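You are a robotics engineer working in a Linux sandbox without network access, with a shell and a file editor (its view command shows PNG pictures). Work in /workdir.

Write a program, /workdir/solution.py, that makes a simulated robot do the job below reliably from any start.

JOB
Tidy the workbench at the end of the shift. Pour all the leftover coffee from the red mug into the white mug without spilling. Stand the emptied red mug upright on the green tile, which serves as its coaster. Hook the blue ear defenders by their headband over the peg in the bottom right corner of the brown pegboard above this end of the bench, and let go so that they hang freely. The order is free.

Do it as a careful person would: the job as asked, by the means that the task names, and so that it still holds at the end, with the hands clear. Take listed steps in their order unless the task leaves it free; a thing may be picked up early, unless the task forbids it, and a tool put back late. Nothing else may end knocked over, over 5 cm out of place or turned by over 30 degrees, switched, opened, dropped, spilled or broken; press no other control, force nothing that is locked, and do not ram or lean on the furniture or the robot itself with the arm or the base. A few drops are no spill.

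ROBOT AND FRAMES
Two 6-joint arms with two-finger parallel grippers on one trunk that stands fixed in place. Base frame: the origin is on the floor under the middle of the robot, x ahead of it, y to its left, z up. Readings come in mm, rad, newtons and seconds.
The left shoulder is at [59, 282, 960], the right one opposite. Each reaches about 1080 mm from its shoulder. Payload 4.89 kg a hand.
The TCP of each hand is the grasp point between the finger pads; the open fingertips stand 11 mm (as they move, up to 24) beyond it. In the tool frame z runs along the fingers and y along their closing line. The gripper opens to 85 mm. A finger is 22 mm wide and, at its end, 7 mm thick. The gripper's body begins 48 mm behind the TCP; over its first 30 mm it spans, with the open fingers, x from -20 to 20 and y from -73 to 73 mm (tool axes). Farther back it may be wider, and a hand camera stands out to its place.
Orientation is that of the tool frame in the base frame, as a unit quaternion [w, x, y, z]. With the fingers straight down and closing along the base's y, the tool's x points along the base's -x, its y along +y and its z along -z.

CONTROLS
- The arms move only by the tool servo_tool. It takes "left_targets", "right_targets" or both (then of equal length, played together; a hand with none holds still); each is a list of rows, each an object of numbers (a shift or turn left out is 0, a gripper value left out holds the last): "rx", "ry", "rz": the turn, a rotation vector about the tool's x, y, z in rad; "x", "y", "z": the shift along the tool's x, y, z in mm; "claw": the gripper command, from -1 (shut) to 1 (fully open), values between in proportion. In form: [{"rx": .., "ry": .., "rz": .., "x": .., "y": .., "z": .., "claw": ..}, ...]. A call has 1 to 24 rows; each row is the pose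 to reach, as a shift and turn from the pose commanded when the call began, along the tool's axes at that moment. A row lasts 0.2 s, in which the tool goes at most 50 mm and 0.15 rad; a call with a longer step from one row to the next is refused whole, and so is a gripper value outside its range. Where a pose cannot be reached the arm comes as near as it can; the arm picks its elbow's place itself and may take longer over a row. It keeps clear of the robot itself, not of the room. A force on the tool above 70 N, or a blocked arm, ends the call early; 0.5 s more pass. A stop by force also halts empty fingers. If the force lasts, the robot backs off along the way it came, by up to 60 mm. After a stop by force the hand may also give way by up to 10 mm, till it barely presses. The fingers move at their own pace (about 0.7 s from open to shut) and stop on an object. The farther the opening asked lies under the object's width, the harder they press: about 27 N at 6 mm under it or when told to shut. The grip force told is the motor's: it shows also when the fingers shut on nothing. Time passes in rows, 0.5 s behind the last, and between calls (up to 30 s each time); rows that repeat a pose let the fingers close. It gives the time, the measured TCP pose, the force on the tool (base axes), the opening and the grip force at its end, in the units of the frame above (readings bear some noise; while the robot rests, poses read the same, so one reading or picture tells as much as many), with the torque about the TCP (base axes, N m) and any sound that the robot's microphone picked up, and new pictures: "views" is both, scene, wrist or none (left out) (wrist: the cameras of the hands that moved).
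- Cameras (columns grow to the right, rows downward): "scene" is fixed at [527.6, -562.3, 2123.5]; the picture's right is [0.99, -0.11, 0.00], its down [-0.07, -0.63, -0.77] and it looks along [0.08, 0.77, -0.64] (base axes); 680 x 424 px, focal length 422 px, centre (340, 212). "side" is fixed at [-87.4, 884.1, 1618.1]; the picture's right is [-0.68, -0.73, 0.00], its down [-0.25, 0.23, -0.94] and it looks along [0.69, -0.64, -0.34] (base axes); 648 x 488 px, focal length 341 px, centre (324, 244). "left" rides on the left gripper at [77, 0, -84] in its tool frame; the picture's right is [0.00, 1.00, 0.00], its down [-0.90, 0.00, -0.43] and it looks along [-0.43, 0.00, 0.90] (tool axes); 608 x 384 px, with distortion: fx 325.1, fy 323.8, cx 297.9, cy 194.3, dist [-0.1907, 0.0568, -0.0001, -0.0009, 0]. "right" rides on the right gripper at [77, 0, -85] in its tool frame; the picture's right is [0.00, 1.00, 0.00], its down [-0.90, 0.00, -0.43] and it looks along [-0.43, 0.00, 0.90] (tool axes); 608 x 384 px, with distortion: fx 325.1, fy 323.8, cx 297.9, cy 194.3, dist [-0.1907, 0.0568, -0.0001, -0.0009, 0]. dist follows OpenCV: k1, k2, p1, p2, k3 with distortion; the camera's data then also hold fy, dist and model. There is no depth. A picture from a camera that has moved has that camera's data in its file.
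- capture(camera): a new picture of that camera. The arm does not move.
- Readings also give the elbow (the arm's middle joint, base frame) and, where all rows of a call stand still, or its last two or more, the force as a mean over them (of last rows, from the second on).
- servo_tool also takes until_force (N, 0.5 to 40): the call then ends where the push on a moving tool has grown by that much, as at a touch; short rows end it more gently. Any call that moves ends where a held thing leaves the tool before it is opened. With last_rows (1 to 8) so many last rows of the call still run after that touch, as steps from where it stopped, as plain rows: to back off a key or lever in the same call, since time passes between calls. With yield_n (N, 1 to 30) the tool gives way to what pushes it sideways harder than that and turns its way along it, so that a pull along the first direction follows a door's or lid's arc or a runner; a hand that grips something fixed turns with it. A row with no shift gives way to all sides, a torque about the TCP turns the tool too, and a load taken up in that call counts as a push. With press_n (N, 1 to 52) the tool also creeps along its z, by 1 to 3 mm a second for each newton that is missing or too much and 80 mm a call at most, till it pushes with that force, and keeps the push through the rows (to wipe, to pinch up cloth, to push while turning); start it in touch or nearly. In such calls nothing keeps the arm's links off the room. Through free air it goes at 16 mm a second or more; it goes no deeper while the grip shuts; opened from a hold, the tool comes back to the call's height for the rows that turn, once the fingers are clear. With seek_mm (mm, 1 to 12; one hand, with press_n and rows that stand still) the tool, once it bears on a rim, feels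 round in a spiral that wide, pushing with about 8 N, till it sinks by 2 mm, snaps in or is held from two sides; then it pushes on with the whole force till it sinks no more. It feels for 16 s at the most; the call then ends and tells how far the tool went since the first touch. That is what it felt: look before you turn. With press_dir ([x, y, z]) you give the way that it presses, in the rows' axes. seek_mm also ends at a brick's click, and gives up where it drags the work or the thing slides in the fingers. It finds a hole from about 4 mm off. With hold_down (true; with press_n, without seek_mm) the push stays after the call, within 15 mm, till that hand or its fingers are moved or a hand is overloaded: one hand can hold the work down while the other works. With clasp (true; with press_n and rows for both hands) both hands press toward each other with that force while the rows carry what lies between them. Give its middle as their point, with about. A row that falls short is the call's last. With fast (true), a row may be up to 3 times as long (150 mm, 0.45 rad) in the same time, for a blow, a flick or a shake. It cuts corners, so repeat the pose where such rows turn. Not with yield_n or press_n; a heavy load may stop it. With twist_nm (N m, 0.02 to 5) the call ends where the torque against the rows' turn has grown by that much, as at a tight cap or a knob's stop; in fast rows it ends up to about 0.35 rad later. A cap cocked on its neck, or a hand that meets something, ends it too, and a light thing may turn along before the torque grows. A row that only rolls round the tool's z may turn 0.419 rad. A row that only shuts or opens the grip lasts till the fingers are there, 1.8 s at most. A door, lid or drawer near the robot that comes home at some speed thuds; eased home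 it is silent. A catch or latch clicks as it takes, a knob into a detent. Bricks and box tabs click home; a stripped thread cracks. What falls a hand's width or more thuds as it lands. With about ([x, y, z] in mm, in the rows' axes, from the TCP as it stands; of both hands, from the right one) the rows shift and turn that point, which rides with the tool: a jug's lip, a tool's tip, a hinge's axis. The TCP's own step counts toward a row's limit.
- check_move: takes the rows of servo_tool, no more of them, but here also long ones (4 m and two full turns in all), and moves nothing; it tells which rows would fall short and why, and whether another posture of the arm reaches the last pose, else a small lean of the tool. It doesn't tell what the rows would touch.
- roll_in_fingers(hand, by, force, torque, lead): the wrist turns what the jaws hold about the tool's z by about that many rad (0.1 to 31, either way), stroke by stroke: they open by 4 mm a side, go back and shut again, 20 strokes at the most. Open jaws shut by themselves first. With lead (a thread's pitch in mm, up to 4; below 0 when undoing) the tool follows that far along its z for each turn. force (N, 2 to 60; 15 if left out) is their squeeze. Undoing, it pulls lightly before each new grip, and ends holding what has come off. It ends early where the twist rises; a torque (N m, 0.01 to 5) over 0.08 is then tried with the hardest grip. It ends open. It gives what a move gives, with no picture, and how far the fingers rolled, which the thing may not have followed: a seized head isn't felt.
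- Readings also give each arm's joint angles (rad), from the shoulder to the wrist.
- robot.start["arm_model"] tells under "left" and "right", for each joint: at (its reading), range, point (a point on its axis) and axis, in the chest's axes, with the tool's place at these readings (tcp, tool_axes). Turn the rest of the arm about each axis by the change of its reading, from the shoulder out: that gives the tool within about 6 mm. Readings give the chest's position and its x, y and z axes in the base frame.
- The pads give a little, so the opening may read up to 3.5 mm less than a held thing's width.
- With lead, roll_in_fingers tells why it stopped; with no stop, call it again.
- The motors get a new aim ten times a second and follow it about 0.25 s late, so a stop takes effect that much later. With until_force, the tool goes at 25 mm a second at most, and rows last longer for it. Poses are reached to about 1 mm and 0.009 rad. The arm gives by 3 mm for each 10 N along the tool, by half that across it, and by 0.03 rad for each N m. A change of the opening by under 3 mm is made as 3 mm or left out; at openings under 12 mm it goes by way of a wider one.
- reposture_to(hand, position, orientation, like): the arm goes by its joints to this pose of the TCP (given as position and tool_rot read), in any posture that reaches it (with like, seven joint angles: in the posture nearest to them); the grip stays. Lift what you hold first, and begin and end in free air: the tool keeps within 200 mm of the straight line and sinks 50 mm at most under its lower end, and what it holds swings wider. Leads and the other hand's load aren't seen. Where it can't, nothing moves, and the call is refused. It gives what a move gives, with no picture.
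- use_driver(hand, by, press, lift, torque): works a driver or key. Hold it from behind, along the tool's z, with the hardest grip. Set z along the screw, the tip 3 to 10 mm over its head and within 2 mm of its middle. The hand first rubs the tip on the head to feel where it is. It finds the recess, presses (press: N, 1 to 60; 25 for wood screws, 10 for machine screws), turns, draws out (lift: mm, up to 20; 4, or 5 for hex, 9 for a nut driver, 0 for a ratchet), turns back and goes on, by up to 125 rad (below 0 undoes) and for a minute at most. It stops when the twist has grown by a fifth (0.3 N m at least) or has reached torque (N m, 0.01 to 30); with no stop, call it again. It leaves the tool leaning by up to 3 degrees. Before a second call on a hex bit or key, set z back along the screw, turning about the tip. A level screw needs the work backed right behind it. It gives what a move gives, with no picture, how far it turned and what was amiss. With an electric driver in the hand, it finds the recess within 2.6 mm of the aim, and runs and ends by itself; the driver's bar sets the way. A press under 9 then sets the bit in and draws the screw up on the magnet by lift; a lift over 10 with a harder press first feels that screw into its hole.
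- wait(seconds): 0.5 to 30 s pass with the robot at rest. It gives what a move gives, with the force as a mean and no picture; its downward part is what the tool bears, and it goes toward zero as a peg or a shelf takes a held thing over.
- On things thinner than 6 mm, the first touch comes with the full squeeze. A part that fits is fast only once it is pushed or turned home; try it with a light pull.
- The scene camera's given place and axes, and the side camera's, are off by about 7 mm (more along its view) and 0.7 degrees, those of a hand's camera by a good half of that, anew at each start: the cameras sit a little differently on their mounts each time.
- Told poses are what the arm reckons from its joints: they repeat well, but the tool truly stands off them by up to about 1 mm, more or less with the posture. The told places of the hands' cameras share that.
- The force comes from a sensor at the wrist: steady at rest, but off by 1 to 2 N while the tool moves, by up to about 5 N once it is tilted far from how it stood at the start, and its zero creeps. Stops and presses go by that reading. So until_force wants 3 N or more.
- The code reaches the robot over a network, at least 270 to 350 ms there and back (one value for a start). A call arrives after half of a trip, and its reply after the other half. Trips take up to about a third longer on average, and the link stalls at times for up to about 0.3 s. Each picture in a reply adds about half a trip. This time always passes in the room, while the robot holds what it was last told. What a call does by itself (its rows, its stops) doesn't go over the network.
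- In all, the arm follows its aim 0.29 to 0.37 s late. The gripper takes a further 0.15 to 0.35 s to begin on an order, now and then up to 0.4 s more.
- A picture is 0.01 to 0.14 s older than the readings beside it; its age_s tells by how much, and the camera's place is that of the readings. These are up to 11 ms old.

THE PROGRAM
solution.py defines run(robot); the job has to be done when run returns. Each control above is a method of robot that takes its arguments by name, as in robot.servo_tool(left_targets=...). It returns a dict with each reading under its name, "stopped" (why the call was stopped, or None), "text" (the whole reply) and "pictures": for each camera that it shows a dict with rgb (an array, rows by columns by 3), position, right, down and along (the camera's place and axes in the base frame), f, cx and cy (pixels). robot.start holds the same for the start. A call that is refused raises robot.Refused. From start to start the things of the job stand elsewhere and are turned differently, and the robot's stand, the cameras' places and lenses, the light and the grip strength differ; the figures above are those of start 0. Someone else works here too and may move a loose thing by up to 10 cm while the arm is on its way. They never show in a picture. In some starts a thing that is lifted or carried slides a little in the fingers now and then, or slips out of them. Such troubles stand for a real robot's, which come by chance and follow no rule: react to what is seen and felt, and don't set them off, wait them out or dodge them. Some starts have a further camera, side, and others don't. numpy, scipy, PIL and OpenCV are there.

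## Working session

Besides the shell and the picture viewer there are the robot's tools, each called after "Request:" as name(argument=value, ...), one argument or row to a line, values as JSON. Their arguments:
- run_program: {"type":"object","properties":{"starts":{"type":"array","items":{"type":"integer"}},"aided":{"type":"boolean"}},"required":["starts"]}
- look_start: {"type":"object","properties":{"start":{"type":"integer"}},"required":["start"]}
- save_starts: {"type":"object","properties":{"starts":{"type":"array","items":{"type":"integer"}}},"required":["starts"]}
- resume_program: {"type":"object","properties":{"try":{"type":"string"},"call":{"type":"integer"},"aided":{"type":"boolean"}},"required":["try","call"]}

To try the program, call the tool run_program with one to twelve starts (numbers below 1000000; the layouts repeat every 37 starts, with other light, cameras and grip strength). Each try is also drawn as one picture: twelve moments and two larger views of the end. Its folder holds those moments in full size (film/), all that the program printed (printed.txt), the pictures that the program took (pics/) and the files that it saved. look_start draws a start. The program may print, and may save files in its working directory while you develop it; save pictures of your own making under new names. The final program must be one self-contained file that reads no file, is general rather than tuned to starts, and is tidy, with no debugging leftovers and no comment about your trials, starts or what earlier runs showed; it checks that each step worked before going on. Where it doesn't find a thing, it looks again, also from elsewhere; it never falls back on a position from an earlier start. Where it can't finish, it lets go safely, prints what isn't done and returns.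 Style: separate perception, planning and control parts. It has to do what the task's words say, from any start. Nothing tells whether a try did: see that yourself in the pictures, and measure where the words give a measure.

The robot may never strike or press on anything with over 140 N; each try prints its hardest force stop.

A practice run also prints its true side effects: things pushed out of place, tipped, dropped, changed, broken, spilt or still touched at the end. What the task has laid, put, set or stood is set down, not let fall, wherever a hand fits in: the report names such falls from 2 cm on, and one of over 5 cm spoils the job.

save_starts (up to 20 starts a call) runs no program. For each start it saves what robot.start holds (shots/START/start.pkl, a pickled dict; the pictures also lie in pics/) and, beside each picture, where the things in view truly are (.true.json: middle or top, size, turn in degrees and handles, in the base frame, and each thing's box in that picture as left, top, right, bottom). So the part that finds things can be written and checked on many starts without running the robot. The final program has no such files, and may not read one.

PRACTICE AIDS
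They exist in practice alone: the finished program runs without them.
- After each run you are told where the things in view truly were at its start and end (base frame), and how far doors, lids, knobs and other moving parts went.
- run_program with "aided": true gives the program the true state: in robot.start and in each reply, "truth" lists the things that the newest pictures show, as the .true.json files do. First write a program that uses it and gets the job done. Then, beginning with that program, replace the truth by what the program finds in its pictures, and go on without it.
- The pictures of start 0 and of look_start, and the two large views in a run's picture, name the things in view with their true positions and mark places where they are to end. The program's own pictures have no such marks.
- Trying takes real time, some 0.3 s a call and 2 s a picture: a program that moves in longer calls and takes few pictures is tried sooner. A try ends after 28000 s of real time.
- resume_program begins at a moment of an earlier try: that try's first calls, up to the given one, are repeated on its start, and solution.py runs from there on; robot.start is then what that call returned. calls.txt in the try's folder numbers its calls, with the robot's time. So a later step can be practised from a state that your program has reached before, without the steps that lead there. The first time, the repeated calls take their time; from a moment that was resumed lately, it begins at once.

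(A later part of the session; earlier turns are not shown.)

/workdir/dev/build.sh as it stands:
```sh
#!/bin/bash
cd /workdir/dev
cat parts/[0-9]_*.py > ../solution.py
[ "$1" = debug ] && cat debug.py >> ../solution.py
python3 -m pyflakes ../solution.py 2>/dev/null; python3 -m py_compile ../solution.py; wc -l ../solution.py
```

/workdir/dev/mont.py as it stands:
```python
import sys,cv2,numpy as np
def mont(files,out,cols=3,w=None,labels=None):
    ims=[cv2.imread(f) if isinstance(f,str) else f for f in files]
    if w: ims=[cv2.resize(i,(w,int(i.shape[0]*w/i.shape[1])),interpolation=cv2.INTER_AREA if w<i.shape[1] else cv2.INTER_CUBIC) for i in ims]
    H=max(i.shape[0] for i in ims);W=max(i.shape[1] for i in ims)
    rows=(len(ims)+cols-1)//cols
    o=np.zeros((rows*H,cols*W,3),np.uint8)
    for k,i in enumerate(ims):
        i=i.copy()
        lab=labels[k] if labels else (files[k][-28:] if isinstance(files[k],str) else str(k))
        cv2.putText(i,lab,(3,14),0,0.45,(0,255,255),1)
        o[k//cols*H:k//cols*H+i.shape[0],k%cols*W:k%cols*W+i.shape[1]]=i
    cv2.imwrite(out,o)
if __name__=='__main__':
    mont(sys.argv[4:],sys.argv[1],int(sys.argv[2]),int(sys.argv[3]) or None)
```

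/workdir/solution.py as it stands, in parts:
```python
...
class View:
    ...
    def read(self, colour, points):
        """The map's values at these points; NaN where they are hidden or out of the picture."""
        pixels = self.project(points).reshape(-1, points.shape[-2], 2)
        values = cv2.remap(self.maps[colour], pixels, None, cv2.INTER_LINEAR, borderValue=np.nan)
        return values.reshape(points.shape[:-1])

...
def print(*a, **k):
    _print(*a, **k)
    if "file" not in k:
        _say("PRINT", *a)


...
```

View /workdir/runs/043_start88/film.png

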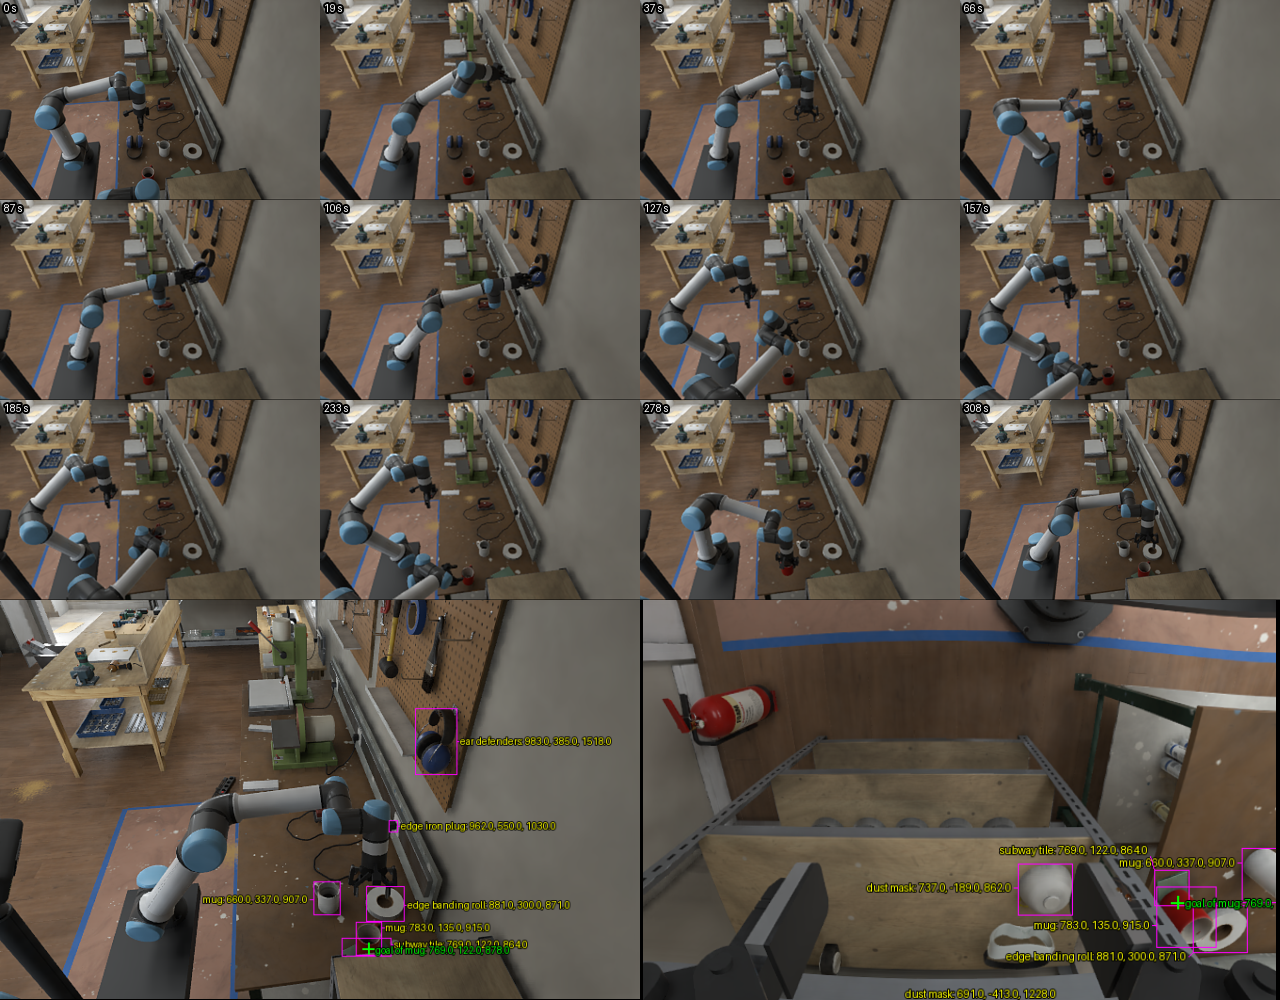

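```bash
cd /workdir/dev; ./build.sh; cd ..; awk 'length>120{print FILENAME": "FNR": "length}' solution.py; python - <<'EOF'
import ast,re
src=open('/workdir/solution.py').read()
t=ast.parse(src)
names=set()
for n in ast.walk(t):
    if isinstance(n,(ast.FunctionDef,ast.ClassDef)): names.add(n.name)
for n in t.body:
    if isinstance(n,ast.Assign):
        for x in ast.walk(n.targets[0]):
            if isinstance(x,ast.Name): names.add(x.id)
for n in sorted(names):
    c=len(re.findall(r'\b'+n+r'\b',src))
    if c<2: print('unused',n)
print([l for l in src.split('\n') if re.search(r'open\(|pickle|truth|start \d|trial|debug|TODO',l)])
EOF
python3 -m pyflakes solution.py; python3 -m pycodestyle --max-line-length=120 solution.py 2>&1 | head
```

```text
1740 ../solution.py
[]
python3.13: No module named pycodestyle
python3.13: No module named pyflakes
```

```bash
cd /workdir/dev; ./build.sh; tail -12 ../solution.py; md5sum ../solution.py; ls ../runs | sed 's/.*start//' | sort -n | uniq | tr '\n' ' '
```

```text
1740 ../solution.py
        return False
    return True


def run(robot):
    job = Job(robot)
    if attempt(2, job.find_workplace):
        attempt(1, job.survey, [RED, WHITE, TILE, DEFENDERS, ROLL])
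        attempt(4, job.hang_defenders)
        attempt(7, job.see_to_mug)
        attempt(2, job.free_hand)
    print(f"Not done: {'; '.join(job.to_do)}." if job.to_do else "All done.")
8eb80529b14280f40b38d627bc2bdd94  ../solution.py
0 1 2 3 4 5 6 7 8 9 10 11 12 13 14 15 16 17 18 19 20 21 22 23 24 25 26 27 29 32 34 36 37 39 40 42 56 65 66 67 68 69 70 72 73 74 75 76 77 78 79 80 81 82 83 84 85 86 87 88 89 90 91 92 93 94 
```

Request:
run_program(
  starts=[95,96,97,98,99,100,101,102,103,104,105,106],
)

```text
start 95: the program ran to its end; ended at 271 s after 132 calls; force stops 0; side effects: none; picture: runs/044_start95/film.png
truly, at the start (base frame, mm): mug middle [394.0, 45.0, 907.0], turned 24.0 degrees; mug middle [383.0, 252.0, 907.0], turned 81.0 degrees; subway tile middle [684.0, 95.0, 864.0], turned 6.0 degrees; ear defenders middle [445.0, 466.0, 901.0], turned -158.0 degrees; bottom right south pegboard hook top [995.0, 332.0, 1602.0], turned -90.0 degrees; dust mask middle [691.0, -463.0, 1228.0], turned -94.0 degrees; safety goggles middle [884.0, -497.0, 1233.0], turned -84.0 degrees; dust mask middle [737.0, -239.0, 862.0], turned -80.0 degrees; edge banding roll middle [761.0, 250.0, 871.0], turned -90.0 degrees
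truly, at the end (base frame, mm): mug middle [703.0, 90.0, 915.0], turned -10.0 degrees; mug middle [383.0, 252.0, 907.0], turned 81.0 degrees; subway tile middle [684.0, 95.0, 864.0], turned 6.0 degrees; ear defenders middle [982.0, 333.0, 1518.0], turned -92.0 degrees; bottom right south pegboard hook top [995.0, 332.0, 1602.0], turned -90.0 degrees; edge banding roll middle [761.0, 250.0, 871.0], turned -90.0 degrees; dust mask middle [691.0, -463.0, 1228.0], turned -94.0 degrees
truly, parts that move: edge iron switch slides from 0 (shut) to 12 (open) mm: 0 at the start, 0 to 0 on the way, 0 at the end
All done.

start 96: the program ran to its end; ended at 273 s after 133 calls; force stops 0; side effects: none; picture: runs/044_start96/film.png
truly, at the start (base frame, mm): mug middle [370.0, 82.0, 907.0], turned 75.0 degrees; mug middle [704.0, 232.0, 907.0], turned -104.0 degrees; subway tile middle [773.0, 85.0, 864.0], turned 28.0 degrees; ear defenders middle [421.0, 440.0, 901.0], turned -83.0 degrees; bottom right south pegboard hook top [995.0, 332.0, 1602.0], turned -90.0 degrees; dust mask middle [691.0, -463.0, 1228.0], turned -94.0 degrees; safety goggles middle [884.0, -497.0, 1233.0], turned -84.0 degrees; dust mask middle [737.0, -239.0, 862.0], turned -80.0 degrees
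truly, at the end (base frame, mm): mug middle [792.0, 78.0, 915.0], turned -18.0 degrees; mug middle [704.0, 232.0, 907.0], turned -104.0 degrees; subway tile middle [773.0, 85.0, 864.0], turned 28.0 degrees; ear defenders middle [982.0, 334.0, 1518.0], turned -89.0 degrees; bottom right south pegboard hook top [995.0, 332.0, 1602.0], turned -90.0 degrees; edge banding roll middle [864.0, 250.0, 871.0], turned -90.0 degrees; dust mask middle [691.0, -463.0, 1228.0], turned -94.0 degrees; dust mask middle [737.0, -239.0, 862.0], turned -80.0 degrees
truly, parts that move: edge iron switch slides from 0 (shut) to 12 (open) mm: 0 at the start, 0 to 0 on the way, 0 at the end
All done.

start 97: the program ran to its end; ended at 276 s after 134 calls; force stops 0; side effects: none; picture: runs/044_start97/film.png
truly, at the start (base frame, mm): mug middle [379.0, 108.0, 907.0], turned -109.0 degrees; mug middle [715.0, 220.0, 907.0], turned -137.0 degrees; subway tile middle [752.0, 64.0, 864.0], turned 39.0 degrees; ear defenders middle [514.0, 315.0, 901.0], turned 92.0 degrees; bottom right south pegboard hook top [995.0, 332.0, 1602.0], turned -90.0 degrees; dust mask middle [691.0, -463.0, 1228.0], turned -94.0 degrees; safety goggles middle [884.0, -497.0, 1233.0], turned -84.0 degrees; dust mask middle [737.0, -239.0, 862.0], turned -80.0 degrees
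truly, at the end (base frame, mm): mug middle [767.0, 55.0, 915.0], turned -18.0 degrees; mug middle [715.0, 220.0, 907.0], turned -137.0 degrees; subway tile middle [752.0, 64.0, 864.0], turned 39.0 degrees; ear defenders middle [982.0, 334.0, 1518.0], turned -90.0 degrees; bottom right south pegboard hook top [995.0, 332.0, 1602.0], turned -90.0 degrees; edge banding roll middle [868.0, 250.0, 871.0], turned -90.0 degrees; dust mask middle [691.0, -463.0, 1228.0], turned -94.0 degrees; dust mask middle [737.0, -239.0, 862.0], turned -80.0 degrees
truly, parts that move: edge iron switch slides from 0 (shut) to 12 (open) mm: 0 at the start, 0 to 0 on the way, 0 at the end
All done.

start 98: the program ran to its end; ended at 294 s after 138 calls; force stops 0; side effects: none; picture: runs/044_start98/film.png
truly, at the start (base frame, mm): mug middle [489.0, 170.0, 907.0], turned -143.0 degrees; mug middle [579.0, 337.0, 907.0], turned -18.0 degrees; subway tile middle [845.0, 101.0, 864.0], turned 148.0 degrees; ear defenders middle [426.0, 542.0, 901.0], turned 92.0 degrees; bottom right south pegboard hook top [995.0, 382.0, 1602.0], turned -90.0 degrees; dust mask middle [691.0, -413.0, 1228.0], turned -94.0 degrees; safety goggles middle [884.0, -447.0, 1233.0], turned -84.0 degrees; dust mask middle [737.0, -189.0, 862.0], turned -80.0 degrees
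truly, at the end (base frame, mm): mug middle [863.0, 95.0, 915.0], turned -21.0 degrees; mug middle [579.0, 337.0, 907.0], turned -18.0 degrees; subway tile middle [845.0, 101.0, 864.0], turned 148.0 degrees; ear defenders middle [982.0, 383.0, 1518.0], turned -91.0 degrees; bottom right south pegboard hook top [995.0, 382.0, 1602.0], turned -90.0 degrees; edge banding roll middle [872.0, 300.0, 871.0], turned -90.0 degrees; dust mask middle [691.0, -413.0, 1228.0], turned -94.0 degrees; dust mask middle [737.0, -189.0, 862.0], turned -80.0 degrees
truly, parts that move: edge iron switch slides from 0 (shut) to 12 (open) mm: 0 at the start, 0 to 0 on the way, 0 at the end
All done.

start 99: the program ran to its end; ended at 340 s after 165 calls; force stops 0; side effects: none; picture: runs/044_start99/film.png
truly, at the start (base frame, mm): mug middle [674.0, 155.0, 907.0], turned -174.0 degrees; mug middle [679.0, 303.0, 907.0], turned 77.0 degrees; subway tile middle [896.0, 65.0, 864.0], turned 63.0 degrees; ear defenders middle [468.0, 251.0, 901.0], turned 94.0 degrees; bottom right south pegboard hook top [995.0, 332.0, 1602.0], turned -90.0 degrees; dust mask middle [737.0, -239.0, 862.0], turned -80.0 degrees
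truly, at the end (base frame, mm): mug middle [909.0, 57.0, 915.0], turned -19.0 degrees; mug middle [679.0, 303.0, 907.0], turned 77.0 degrees; subway tile middle [896.0, 65.0, 864.0], turned 63.0 degrees; ear defenders middle [982.0, 336.0, 1518.0], turned -90.0 degrees; bottom right south pegboard hook top [995.0, 332.0, 1602.0], turned -90.0 degrees; edge banding roll middle [848.0, 250.0, 871.0], turned -90.0 degrees; dust mask middle [691.0, -463.0, 1228.0], turned -94.0 degrees; dust mask middle [737.0, -239.0, 862.0], turned -80.0 degrees; edge iron plug middle [962.0, 500.0, 1030.0], turned -90.0 degrees
truly, parts that move: edge iron switch slides from 0 (shut) to 12 (open) mm: 0 at the start, 0 to 0 on the way, 0 at the end
Trying again: the left arm was stopped in row 9 (left hand): the held thing left the tool; the commanded pose is now the measured one.
Trying again: the red mug slid in the fingers.
All done.

start 100: the program ran to its end; ended at 283 s after 131 calls; force stops 0; side effects: none; picture: runs/044_start100/film.png
truly, at the start (base frame, mm): mug middle [481.0, 126.0, 907.0], turned 87.0 degrees; mug middle [745.0, 265.0, 907.0], turned -97.0 degrees; subway tile middle [829.0, 71.0, 864.0], turned -35.0 degrees; ear defenders middle [562.0, 291.0, 901.0], turned -104.0 degrees; bottom right south pegboard hook top [995.0, 332.0, 1602.0], turned -90.0 degrees; dust mask middle [691.0, -463.0, 1228.0], turned -94.0 degrees; safety goggles middle [884.0, -497.0, 1233.0], turned -84.0 degrees; dust mask middle [737.0, -239.0, 862.0], turned -80.0 degrees
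truly, at the end (base frame, mm): mug middle [843.0, 60.0, 915.0], turned -34.0 degrees; mug middle [745.0, 265.0, 907.0], turned -97.0 degrees; subway tile middle [829.0, 71.0, 864.0], turned -35.0 degrees; ear defenders middle [982.0, 332.0, 1518.0], turned -90.0 degrees; bottom right south pegboard hook top [995.0, 332.0, 1602.0], turned -90.0 degrees; edge banding roll middle [923.0, 250.0, 871.0], turned -90.0 degrees; dust mask middle [691.0, -463.0, 1228.0], turned -94.0 degrees; dust mask middle [737.0, -239.0, 862.0], turned -80.0 degrees
truly, parts that move: edge iron switch slides from 0 (shut) to 12 (open) mm: 0 at the start, 0 to 0 on the way, 0 at the end
All done.

start 101: the program ran to its end; ended at 236 s after 113 calls; force stops 0; side effects: none; picture: runs/044_start101/film.png
truly, at the start (base frame, mm): mug middle [548.0, 84.0, 907.0], turned -68.0 degrees; mug middle [684.0, 228.0, 907.0], turned -12.0 degrees; subway tile middle [763.0, 78.0, 864.0], turned 83.0 degrees; ear defenders middle [535.0, 272.0, 901.0], turned 178.0 degrees; bottom right south pegboard hook top [995.0, 332.0, 1602.0], turned -90.0 degrees; dust mask middle [691.0, -463.0, 1228.0], turned -94.0 degrees; safety goggles middle [884.0, -497.0, 1233.0], turned -84.0 degrees; dust mask middle [737.0, -239.0, 862.0], turned -80.0 degrees
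truly, at the end (base frame, mm): mug middle [775.0, 65.0, 915.0], turned -47.0 degrees; mug middle [684.0, 228.0, 907.0], turned -12.0 degrees; subway tile middle [763.0, 78.0, 864.0], turned 83.0 degrees; ear defenders middle [982.0, 334.0, 1518.0], turned -91.0 degrees; bottom right south pegboard hook top [995.0, 332.0, 1602.0], turned -90.0 degrees; edge banding roll middle [857.0, 250.0, 871.0], turned -90.0 degrees; dust mask middle [691.0, -463.0, 1228.0], turned -94.0 degrees; dust mask middle [737.0, -239.0, 862.0], turned -80.0 degrees
truly, parts that move: edge iron switch slides from 0 (shut) to 12 (open) mm: 0 at the start, 0 to 0 on the way, 0 at the end
All done.

start 102: the program ran to its end; ended at 273 s after 132 calls; force stops 0; side effects: none; picture: runs/044_start102/film.png
truly, at the start (base frame, mm): mug middle [422.0, 146.0, 907.0], turned -163.0 degrees; mug middle [605.0, 316.0, 907.0], turned -152.0 degrees; subway tile middle [735.0, 62.0, 864.0], turned -13.0 degrees; ear defenders middle [410.0, 356.0, 901.0], turned -167.0 degrees; bottom right south pegboard hook top [995.0, 332.0, 1602.0], turned -90.0 degrees; dust mask middle [691.0, -463.0, 1228.0], turned -94.0 degrees; dust mask middle [737.0, -239.0, 862.0], turned -80.0 degrees; edge banding roll middle [758.0, 250.0, 871.0], turned -90.0 degrees
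truly, at the end (base frame, mm): mug middle [751.0, 53.0, 915.0], turned -33.0 degrees; mug middle [605.0, 316.0, 907.0], turned -152.0 degrees; subway tile middle [735.0, 62.0, 864.0], turned -13.0 degrees; ear defenders middle [983.0, 333.0, 1518.0], turned -90.0 degrees; bottom right south pegboard hook top [995.0, 332.0, 1602.0], turned -90.0 degrees; edge banding roll middle [758.0, 250.0, 871.0], turned -90.0 degrees; dust mask middle [691.0, -463.0, 1228.0], turned -94.0 degrees; dust mask middle [737.0, -239.0, 862.0], turned -80.0 degrees
truly, parts that move: edge iron switch slides from 0 (shut) to 12 (open) mm: 0 at the start, 0 to 0 on the way, 0 at the end
All done.

start 103: the program ran to its end; ended at 270 s after 135 calls; force stops 0; side effects: none; picture: runs/044_start103/film.png
truly, at the start (base frame, mm): mug middle [385.0, -199.0, 907.0], turned -96.0 degrees; mug middle [637.0, -212.0, 907.0], turned -111.0 degrees; subway tile middle [474.0, -337.0, 864.0], turned -115.0 degrees; ear defenders middle [563.0, -24.0, 901.0], turned 164.0 degrees; bottom right south pegboard hook top [938.0, -469.0, 1602.0], turned -135.0 degrees; edge banding roll middle [713.0, -359.0, 871.0], turned -135.0 degrees
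truly, at the end (base frame, mm): mug middle [486.0, -347.0, 915.0], turned -39.0 degrees; mug middle [637.0, -212.0, 907.0], turned -111.0 degrees; subway tile middle [474.0, -337.0, 864.0], turned -115.0 degrees; ear defenders middle [931.0, -459.0, 1518.0], turned -136.0 degrees; bottom right south pegboard hook top [938.0, -469.0, 1602.0], turned -135.0 degrees; edge banding roll middle [713.0, -359.0, 871.0], turned -135.0 degrees
All done.

start 104: the program ran to its end; ended at 277 s after 128 calls; force stops 0; side effects: none; picture: runs/044_start104/film.png
truly, at the start (base frame, mm): mug middle [396.0, 101.0, 907.0], turned 94.0 degrees; mug middle [580.0, 320.0, 907.0], turned 158.0 degrees; subway tile middle [589.0, 123.0, 864.0], turned 79.0 degrees; ear defenders middle [384.0, 283.0, 901.0], turned -7.0 degrees; bottom right south pegboard hook top [995.0, 332.0, 1602.0], turned -90.0 degrees; dust mask middle [691.0, -463.0, 1228.0], turned -94.0 degrees; safety goggles middle [884.0, -497.0, 1233.0], turned -84.0 degrees; dust mask middle [737.0, -239.0, 862.0], turned -80.0 degrees; edge banding roll middle [753.0, 250.0, 871.0], turned -90.0 degrees
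truly, at the end (base frame, mm): mug middle [606.0, 121.0, 915.0], turned -7.0 degrees; mug middle [580.0, 320.0, 907.0], turned 158.0 degrees; subway tile middle [589.0, 123.0, 864.0], turned 79.0 degrees; ear defenders middle [982.0, 335.0, 1518.0], turned -90.0 degrees; bottom right south pegboard hook top [995.0, 332.0, 1602.0], turned -90.0 degrees; edge banding roll middle [753.0, 250.0, 871.0], turned -90.0 degrees; dust mask middle [691.0, -463.0, 1228.0], turned -94.0 degrees
truly, parts that move: edge iron switch slides from 0 (shut) to 12 (open) mm: 0 at the start, 0 to 0 on the way, 0 at the end
All done.

start 105: the program ran to its end; ended at 242 s after 115 calls; force stops 0; side effects: none; picture: runs/044_start105/film.png
truly, at the start (base frame, mm): mug middle [514.0, 68.0, 907.0], turned 33.0 degrees; mug middle [597.0, 246.0, 907.0], turned 4.0 degrees; subway tile middle [680.0, 73.0, 864.0], turned 100.0 degrees; ear defenders middle [421.0, 336.0, 901.0], turned 29.0 degrees; bottom right south pegboard hook top [995.0, 332.0, 1602.0], turned -90.0 degrees; dust mask middle [691.0, -463.0, 1228.0], turned -94.0 degrees; safety goggles middle [884.0, -497.0, 1233.0], turned -84.0 degrees; dust mask middle [737.0, -239.0, 862.0], turned -80.0 degrees
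truly, at the end (base frame, mm): mug middle [694.0, 82.0, 915.0], turned 34.0 degrees; mug middle [597.0, 246.0, 907.0], turned 4.0 degrees; subway tile middle [680.0, 73.0, 864.0], turned 100.0 degrees; ear defenders middle [982.0, 335.0, 1518.0], turned -90.0 degrees; bottom right south pegboard hook top [995.0, 332.0, 1602.0], turned -90.0 degrees; dust mask middle [691.0, -463.0, 1228.0], turned -94.0 degrees; edge banding roll middle [885.0, 250.0, 871.0], turned -90.0 degrees; dust mask middle [737.0, -239.0, 862.0], turned -80.0 degrees
truly, parts that move: edge iron switch slides from 0 (shut) to 12 (open) mm: 0 at the start, 0 to 0 on the way, 0 at the end
All done.

start 106: the program ran to its end; ended at 247 s after 117 calls; force stops 0; side effects: none; picture: runs/044_start106/film.png
truly, at the start (base frame, mm): mug middle [407.0, 59.0, 907.0], turned -122.0 degrees; mug middle [627.0, 254.0, 907.0], turned -130.0 degrees; subway tile middle [617.0, 75.0, 864.0], turned 5.0 degrees; ear defenders middle [462.0, 302.0, 901.0], turned -1.0 degrees; bottom right south pegboard hook top [995.0, 332.0, 1602.0], turned -90.0 degrees; dust mask middle [737.0, -239.0, 862.0], turned -80.0 degrees
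truly, at the end (base frame, mm): mug middle [618.0, 57.0, 915.0], turned -87.0 degrees; mug middle [627.0, 254.0, 907.0], turned -130.0 degrees; subway tile middle [617.0, 75.0, 864.0], turned 5.0 degrees; ear defenders middle [982.0, 333.0, 1518.0], turned -90.0 degrees; bottom right south pegboard hook top [995.0, 332.0, 1602.0], turned -90.0 degrees; edge banding roll middle [800.0, 200.0, 871.0], turned -90.0 degrees; dust mask middle [691.0, -463.0, 1228.0], turned -94.0 degrees
truly, parts that move: edge iron switch slides from 0 (shut) to 12 (open) mm: 0 at the start, 0 to 0 on the way, 0 at the end
All done.
```

View /workdir/runs/044_start99/film.png

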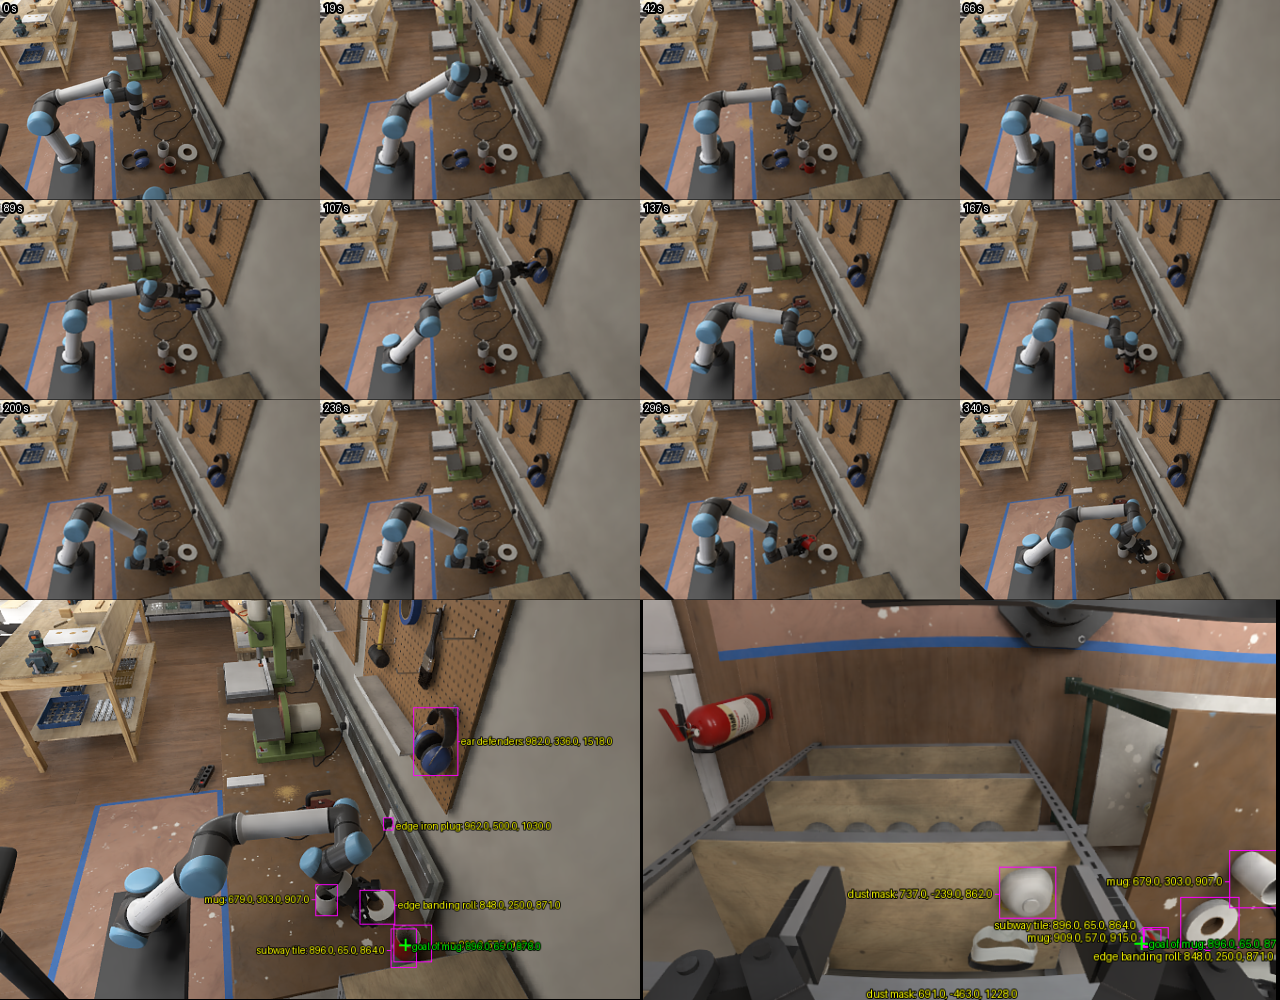

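```bash
cd /workdir/runs/044_start99; ls; grep -n -i -E "left the tool|thud|sound" calls.txt | cut -c1-260; sed -n 1,200p calls.txt | cut -c1-110 | sed -n '30,135p'; cat ../../dev/last.py; ls pics | grep png | tr '\n' ' '
```

```text
calls.txt
film
film.png
pics
printed.txt
solution.py
30 55.5 s capture
31 58.4 s servo_tool
32 58.7 s capture
33 62.8 s servo_tool
34 63.2 s capture
35 65.6 s servo_tool
36 68.2 s servo_tool
37 68.5 s capture
38 72.8 s servo_tool
39 73.2 s capture
40 74.3 s check_move
41 79.2 s servo_tool
42 84.2 s servo_tool
43 89.3 s servo_tool
44 94.5 s servo_tool
45 94.8 s capture
46 97.7 s servo_tool
47 97.9 s capture
48 101.4 s servo_tool
49 104.8 s servo_tool
50 105.1 s capture
51 107.4 s servo_tool
52 111.3 s servo_tool
53 111.6 s capture
54 114.8 s servo_tool
55 118.3 s servo_tool
56 118.7 s capture
57 120.5 s servo_tool
58 121.0 s check_move
59 125.0 s servo_tool
60 129.0 s servo_tool
61 129.3 s capture
62 130.3 s check_move
63 132.8 s servo_tool
64 133.1 s capture
65 137.1 s servo_tool
66 137.6 s check_move
67 141.1 s servo_tool
68 141.5 s capture
69 144.2 s servo_tool
70 144.5 s capture
71 148.7 s servo_tool
72 149.0 s capture
73 151.3 s servo_tool
74 156.6 s servo_tool
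75 162.0 s servo_tool
76 167.3 s servo_tool
77 169.4 s servo_tool
78 170.7 s servo_tool
79 174.3 s servo_tool
80 174.8 s check_move
81 179.5 s servo_tool
82 181.6 s reposture_to
83 182.0 s check_move
84 186.6 s servo_tool
85 186.8 s capture
86 188.6 s servo_tool
87 189.7 s check_move
88 192.8 s servo_tool
89 193.2 s capture
90 195.8 s servo_tool
91 196.0 s capture
92 200.2 s servo_tool
93 200.4 s capture
94 203.0 s servo_tool
95 205.5 s servo_tool
96 205.8 s capture
97 208.6 s servo_tool
98 211.1 s servo_tool
99 211.7 s check_move
100 214.8 s servo_tool
101 215.2 s capture
102 216.9 s servo_tool
103 218.2 s check_move
104 221.4 s servo_tool
105 221.7 s capture
106 224.2 s servo_tool
107 224.6 s capture
108 228.7 s servo_tool
109 229.1 s capture
110 231.4 s servo_tool
111 233.9 s servo_tool
112 234.3 s capture
113 236.2 s servo_tool
114 238.3 s servo_tool
115 239.9 s servo_tool
116 243.5 s servo_tool
117 244.1 s check_move
118 247.2 s servo_tool
119 247.6 s capture
120 249.3 s servo_tool
121 250.8 s check_move
122 254.0 s servo_tool
123 254.3 s capture
124 256.8 s servo_tool
125 257.1 s capture
126 261.4 s servo_tool
127 261.7 s capture
128 264.3 s servo_tool
129 266.9 s servo_tool
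130 267.2 s capture
131 271.3 s servo_tool
132 271.7 s capture
133 273.0 s check_move
134 273.8 s check_move
135 277.4 s servo_tool
import sys,glob,cv2,numpy as np
from mont import mont
k=int(sys.argv[1]);ims=[];lab=[]
for r in sys.argv[2:]:
    d=glob.glob(f'/workdir/runs/{int(r):03d}_*')[0]
    for f in sorted(glob.glob(d+'/pics/*.png'))[-k:]:
        ims.append(np.clip(cv2.imread(f)*1.4,0,255).astype(np.uint8));lab.append(r+' '+f.split('/')[-1])
mont(ims,'/tmp/m.png',k,labels=lab)
000_left.png 000_right.png 000_scene.png 000_side.png 001_left.png 002_right.png 005_left.png 009_right.png 016_left.png 019_left.png 024_left.png 028_left.png 032_left.png 038_left.png 041_left.png 043_left.png 047_left.png 050_left.png 059_left.png 061_left.png 065_left.png 069_left.png 073_left.png 080_left.png 083_left.png 088_left.png 090_left.png 093_left.png 109_left.png 114_left.png 116_left.png 119_left.png 122_left.png 128_left.png 132_left.png 135_left.png 137_left.png 140_left.png 148_left.png 153_left.png 155_left.png 157_left.png 161_left.png 163_left.png 167_left.png 171_left.png 173_left.png 175_left.png 178_left.png 180_left.png 187_left.png 191_left.png 194_left.png 200_left.png 
```

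```bash
cd /workdir/dev; cat mont.py; python - <<'EOF'
import cv2,glob,numpy as np
from mont import mont
d='/workdir/runs/044_start99/pics/'
fs=['119','122','128','137','140','148','161','163','200']
ims=[np.clip(cv2.imread(d+f+'_left.png')*1.3,0,255).astype(np.uint8) for f in fs]
mont(ims,'/tmp/m1.png',3,labels=fs)
ims=[];lab=[]
for s in range(95,107):
    f=sorted(glob.glob(f'/workdir/runs/044_start{s}/pics/*.png'))[-1]
    ims.append(np.clip(cv2.imread(f)*1.4,0,255).astype(np.uint8));lab.append(f'{s} '+f.split('/')[-1])
mont(ims,'/tmp/m2.png',3,labels=lab)
EOF
```

```text
import sys,cv2,numpy as np
def mont(files,out,cols=3,w=None,labels=None):
    ims=[cv2.imread(f) if isinstance(f,str) else f for f in files]
    if w: ims=[cv2.resize(i,(w,int(i.shape[0]*w/i.shape[1])),interpolation=cv2.INTER_AREA if w<i.shape[1] else cv2.INTER_CUBIC) for i in ims]
    H=max(i.shape[0] for i in ims);W=max(i.shape[1] for i in ims)
    rows=(len(ims)+cols-1)//cols
    o=np.zeros((rows*H,cols*W,3),np.uint8)
    for k,i in enumerate(ims):
        i=i.copy()
        lab=labels[k] if labels else (files[k][-28:] if isinstance(files[k],str) else str(k))
        cv2.putText(i,lab,(3,14),0,0.45,(0,255,255),1)
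        o[k//cols*H:k//cols*H+i.shape[0],k%cols*W:k%cols*W+i.shape[1]]=i
    cv2.imwrite(out,o)
if __name__=='__main__':
    mont(sys.argv[4:],sys.argv[1],int(sys.argv[2]),int(sys.argv[3]) or None)
```

View /tmp/m1.png

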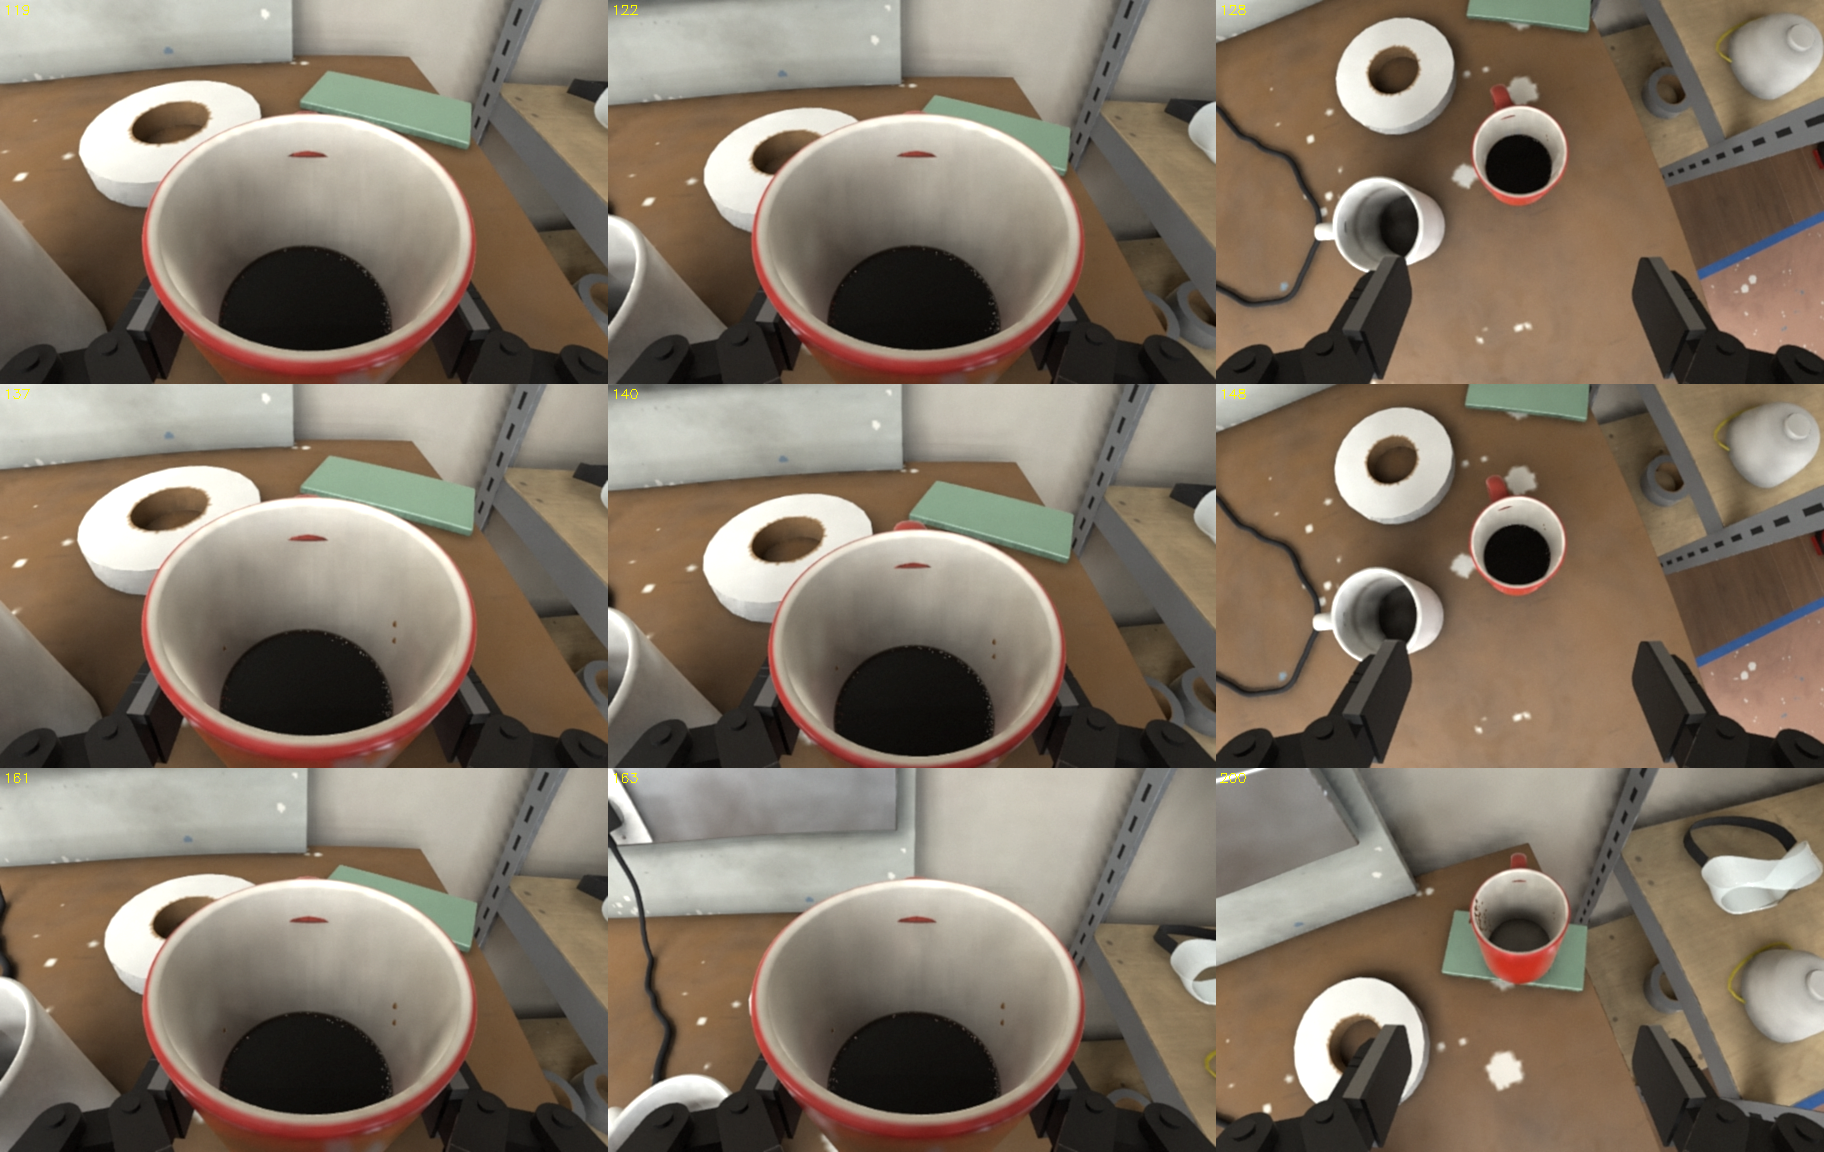

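View /tmp/m2.png

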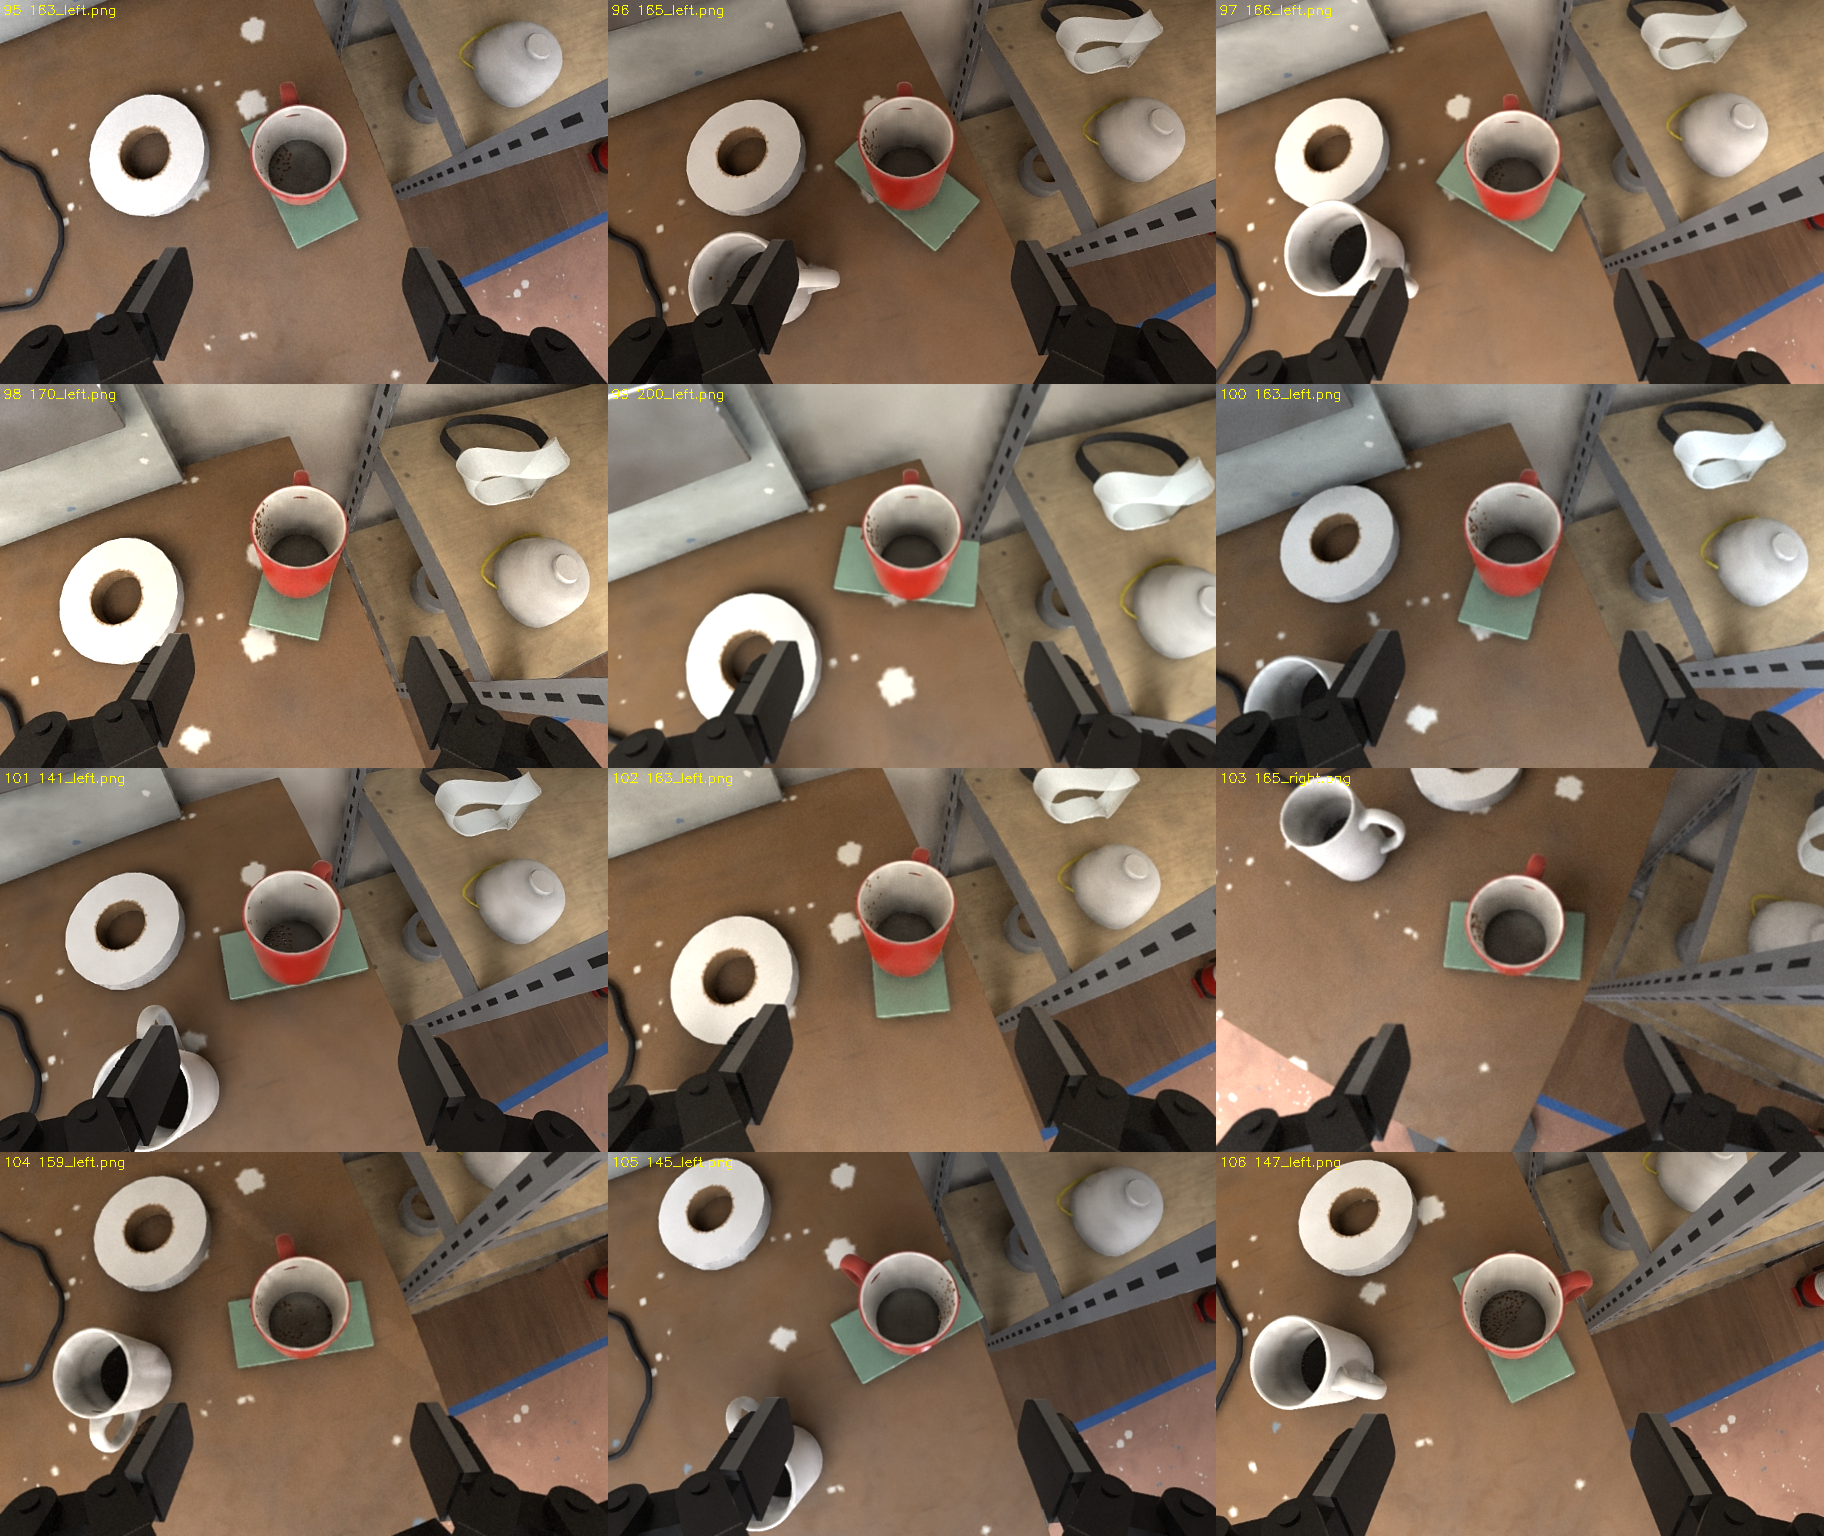

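```bash
cd /workdir/dev; python - <<'EOF'
import cv2,glob,numpy as np
from mont import mont
ims=[];lab=[]
for s in (106,101,98):
    fs=sorted(glob.glob(f'/workdir/runs/044_start{s}/pics/*.png'))
    for f in [fs[-9],fs[-7],fs[-6],fs[-5],fs[-4],fs[-2]]:
        ims.append(np.clip(cv2.imread(f)[60:384,100:510]*1.5,0,255).astype(np.uint8));lab.append(f'{s} '+f.split('/')[-1])
mont(ims,'/tmp/m1.png',6,w=330,labels=lab)
EOF
```

```text
(no output)
```

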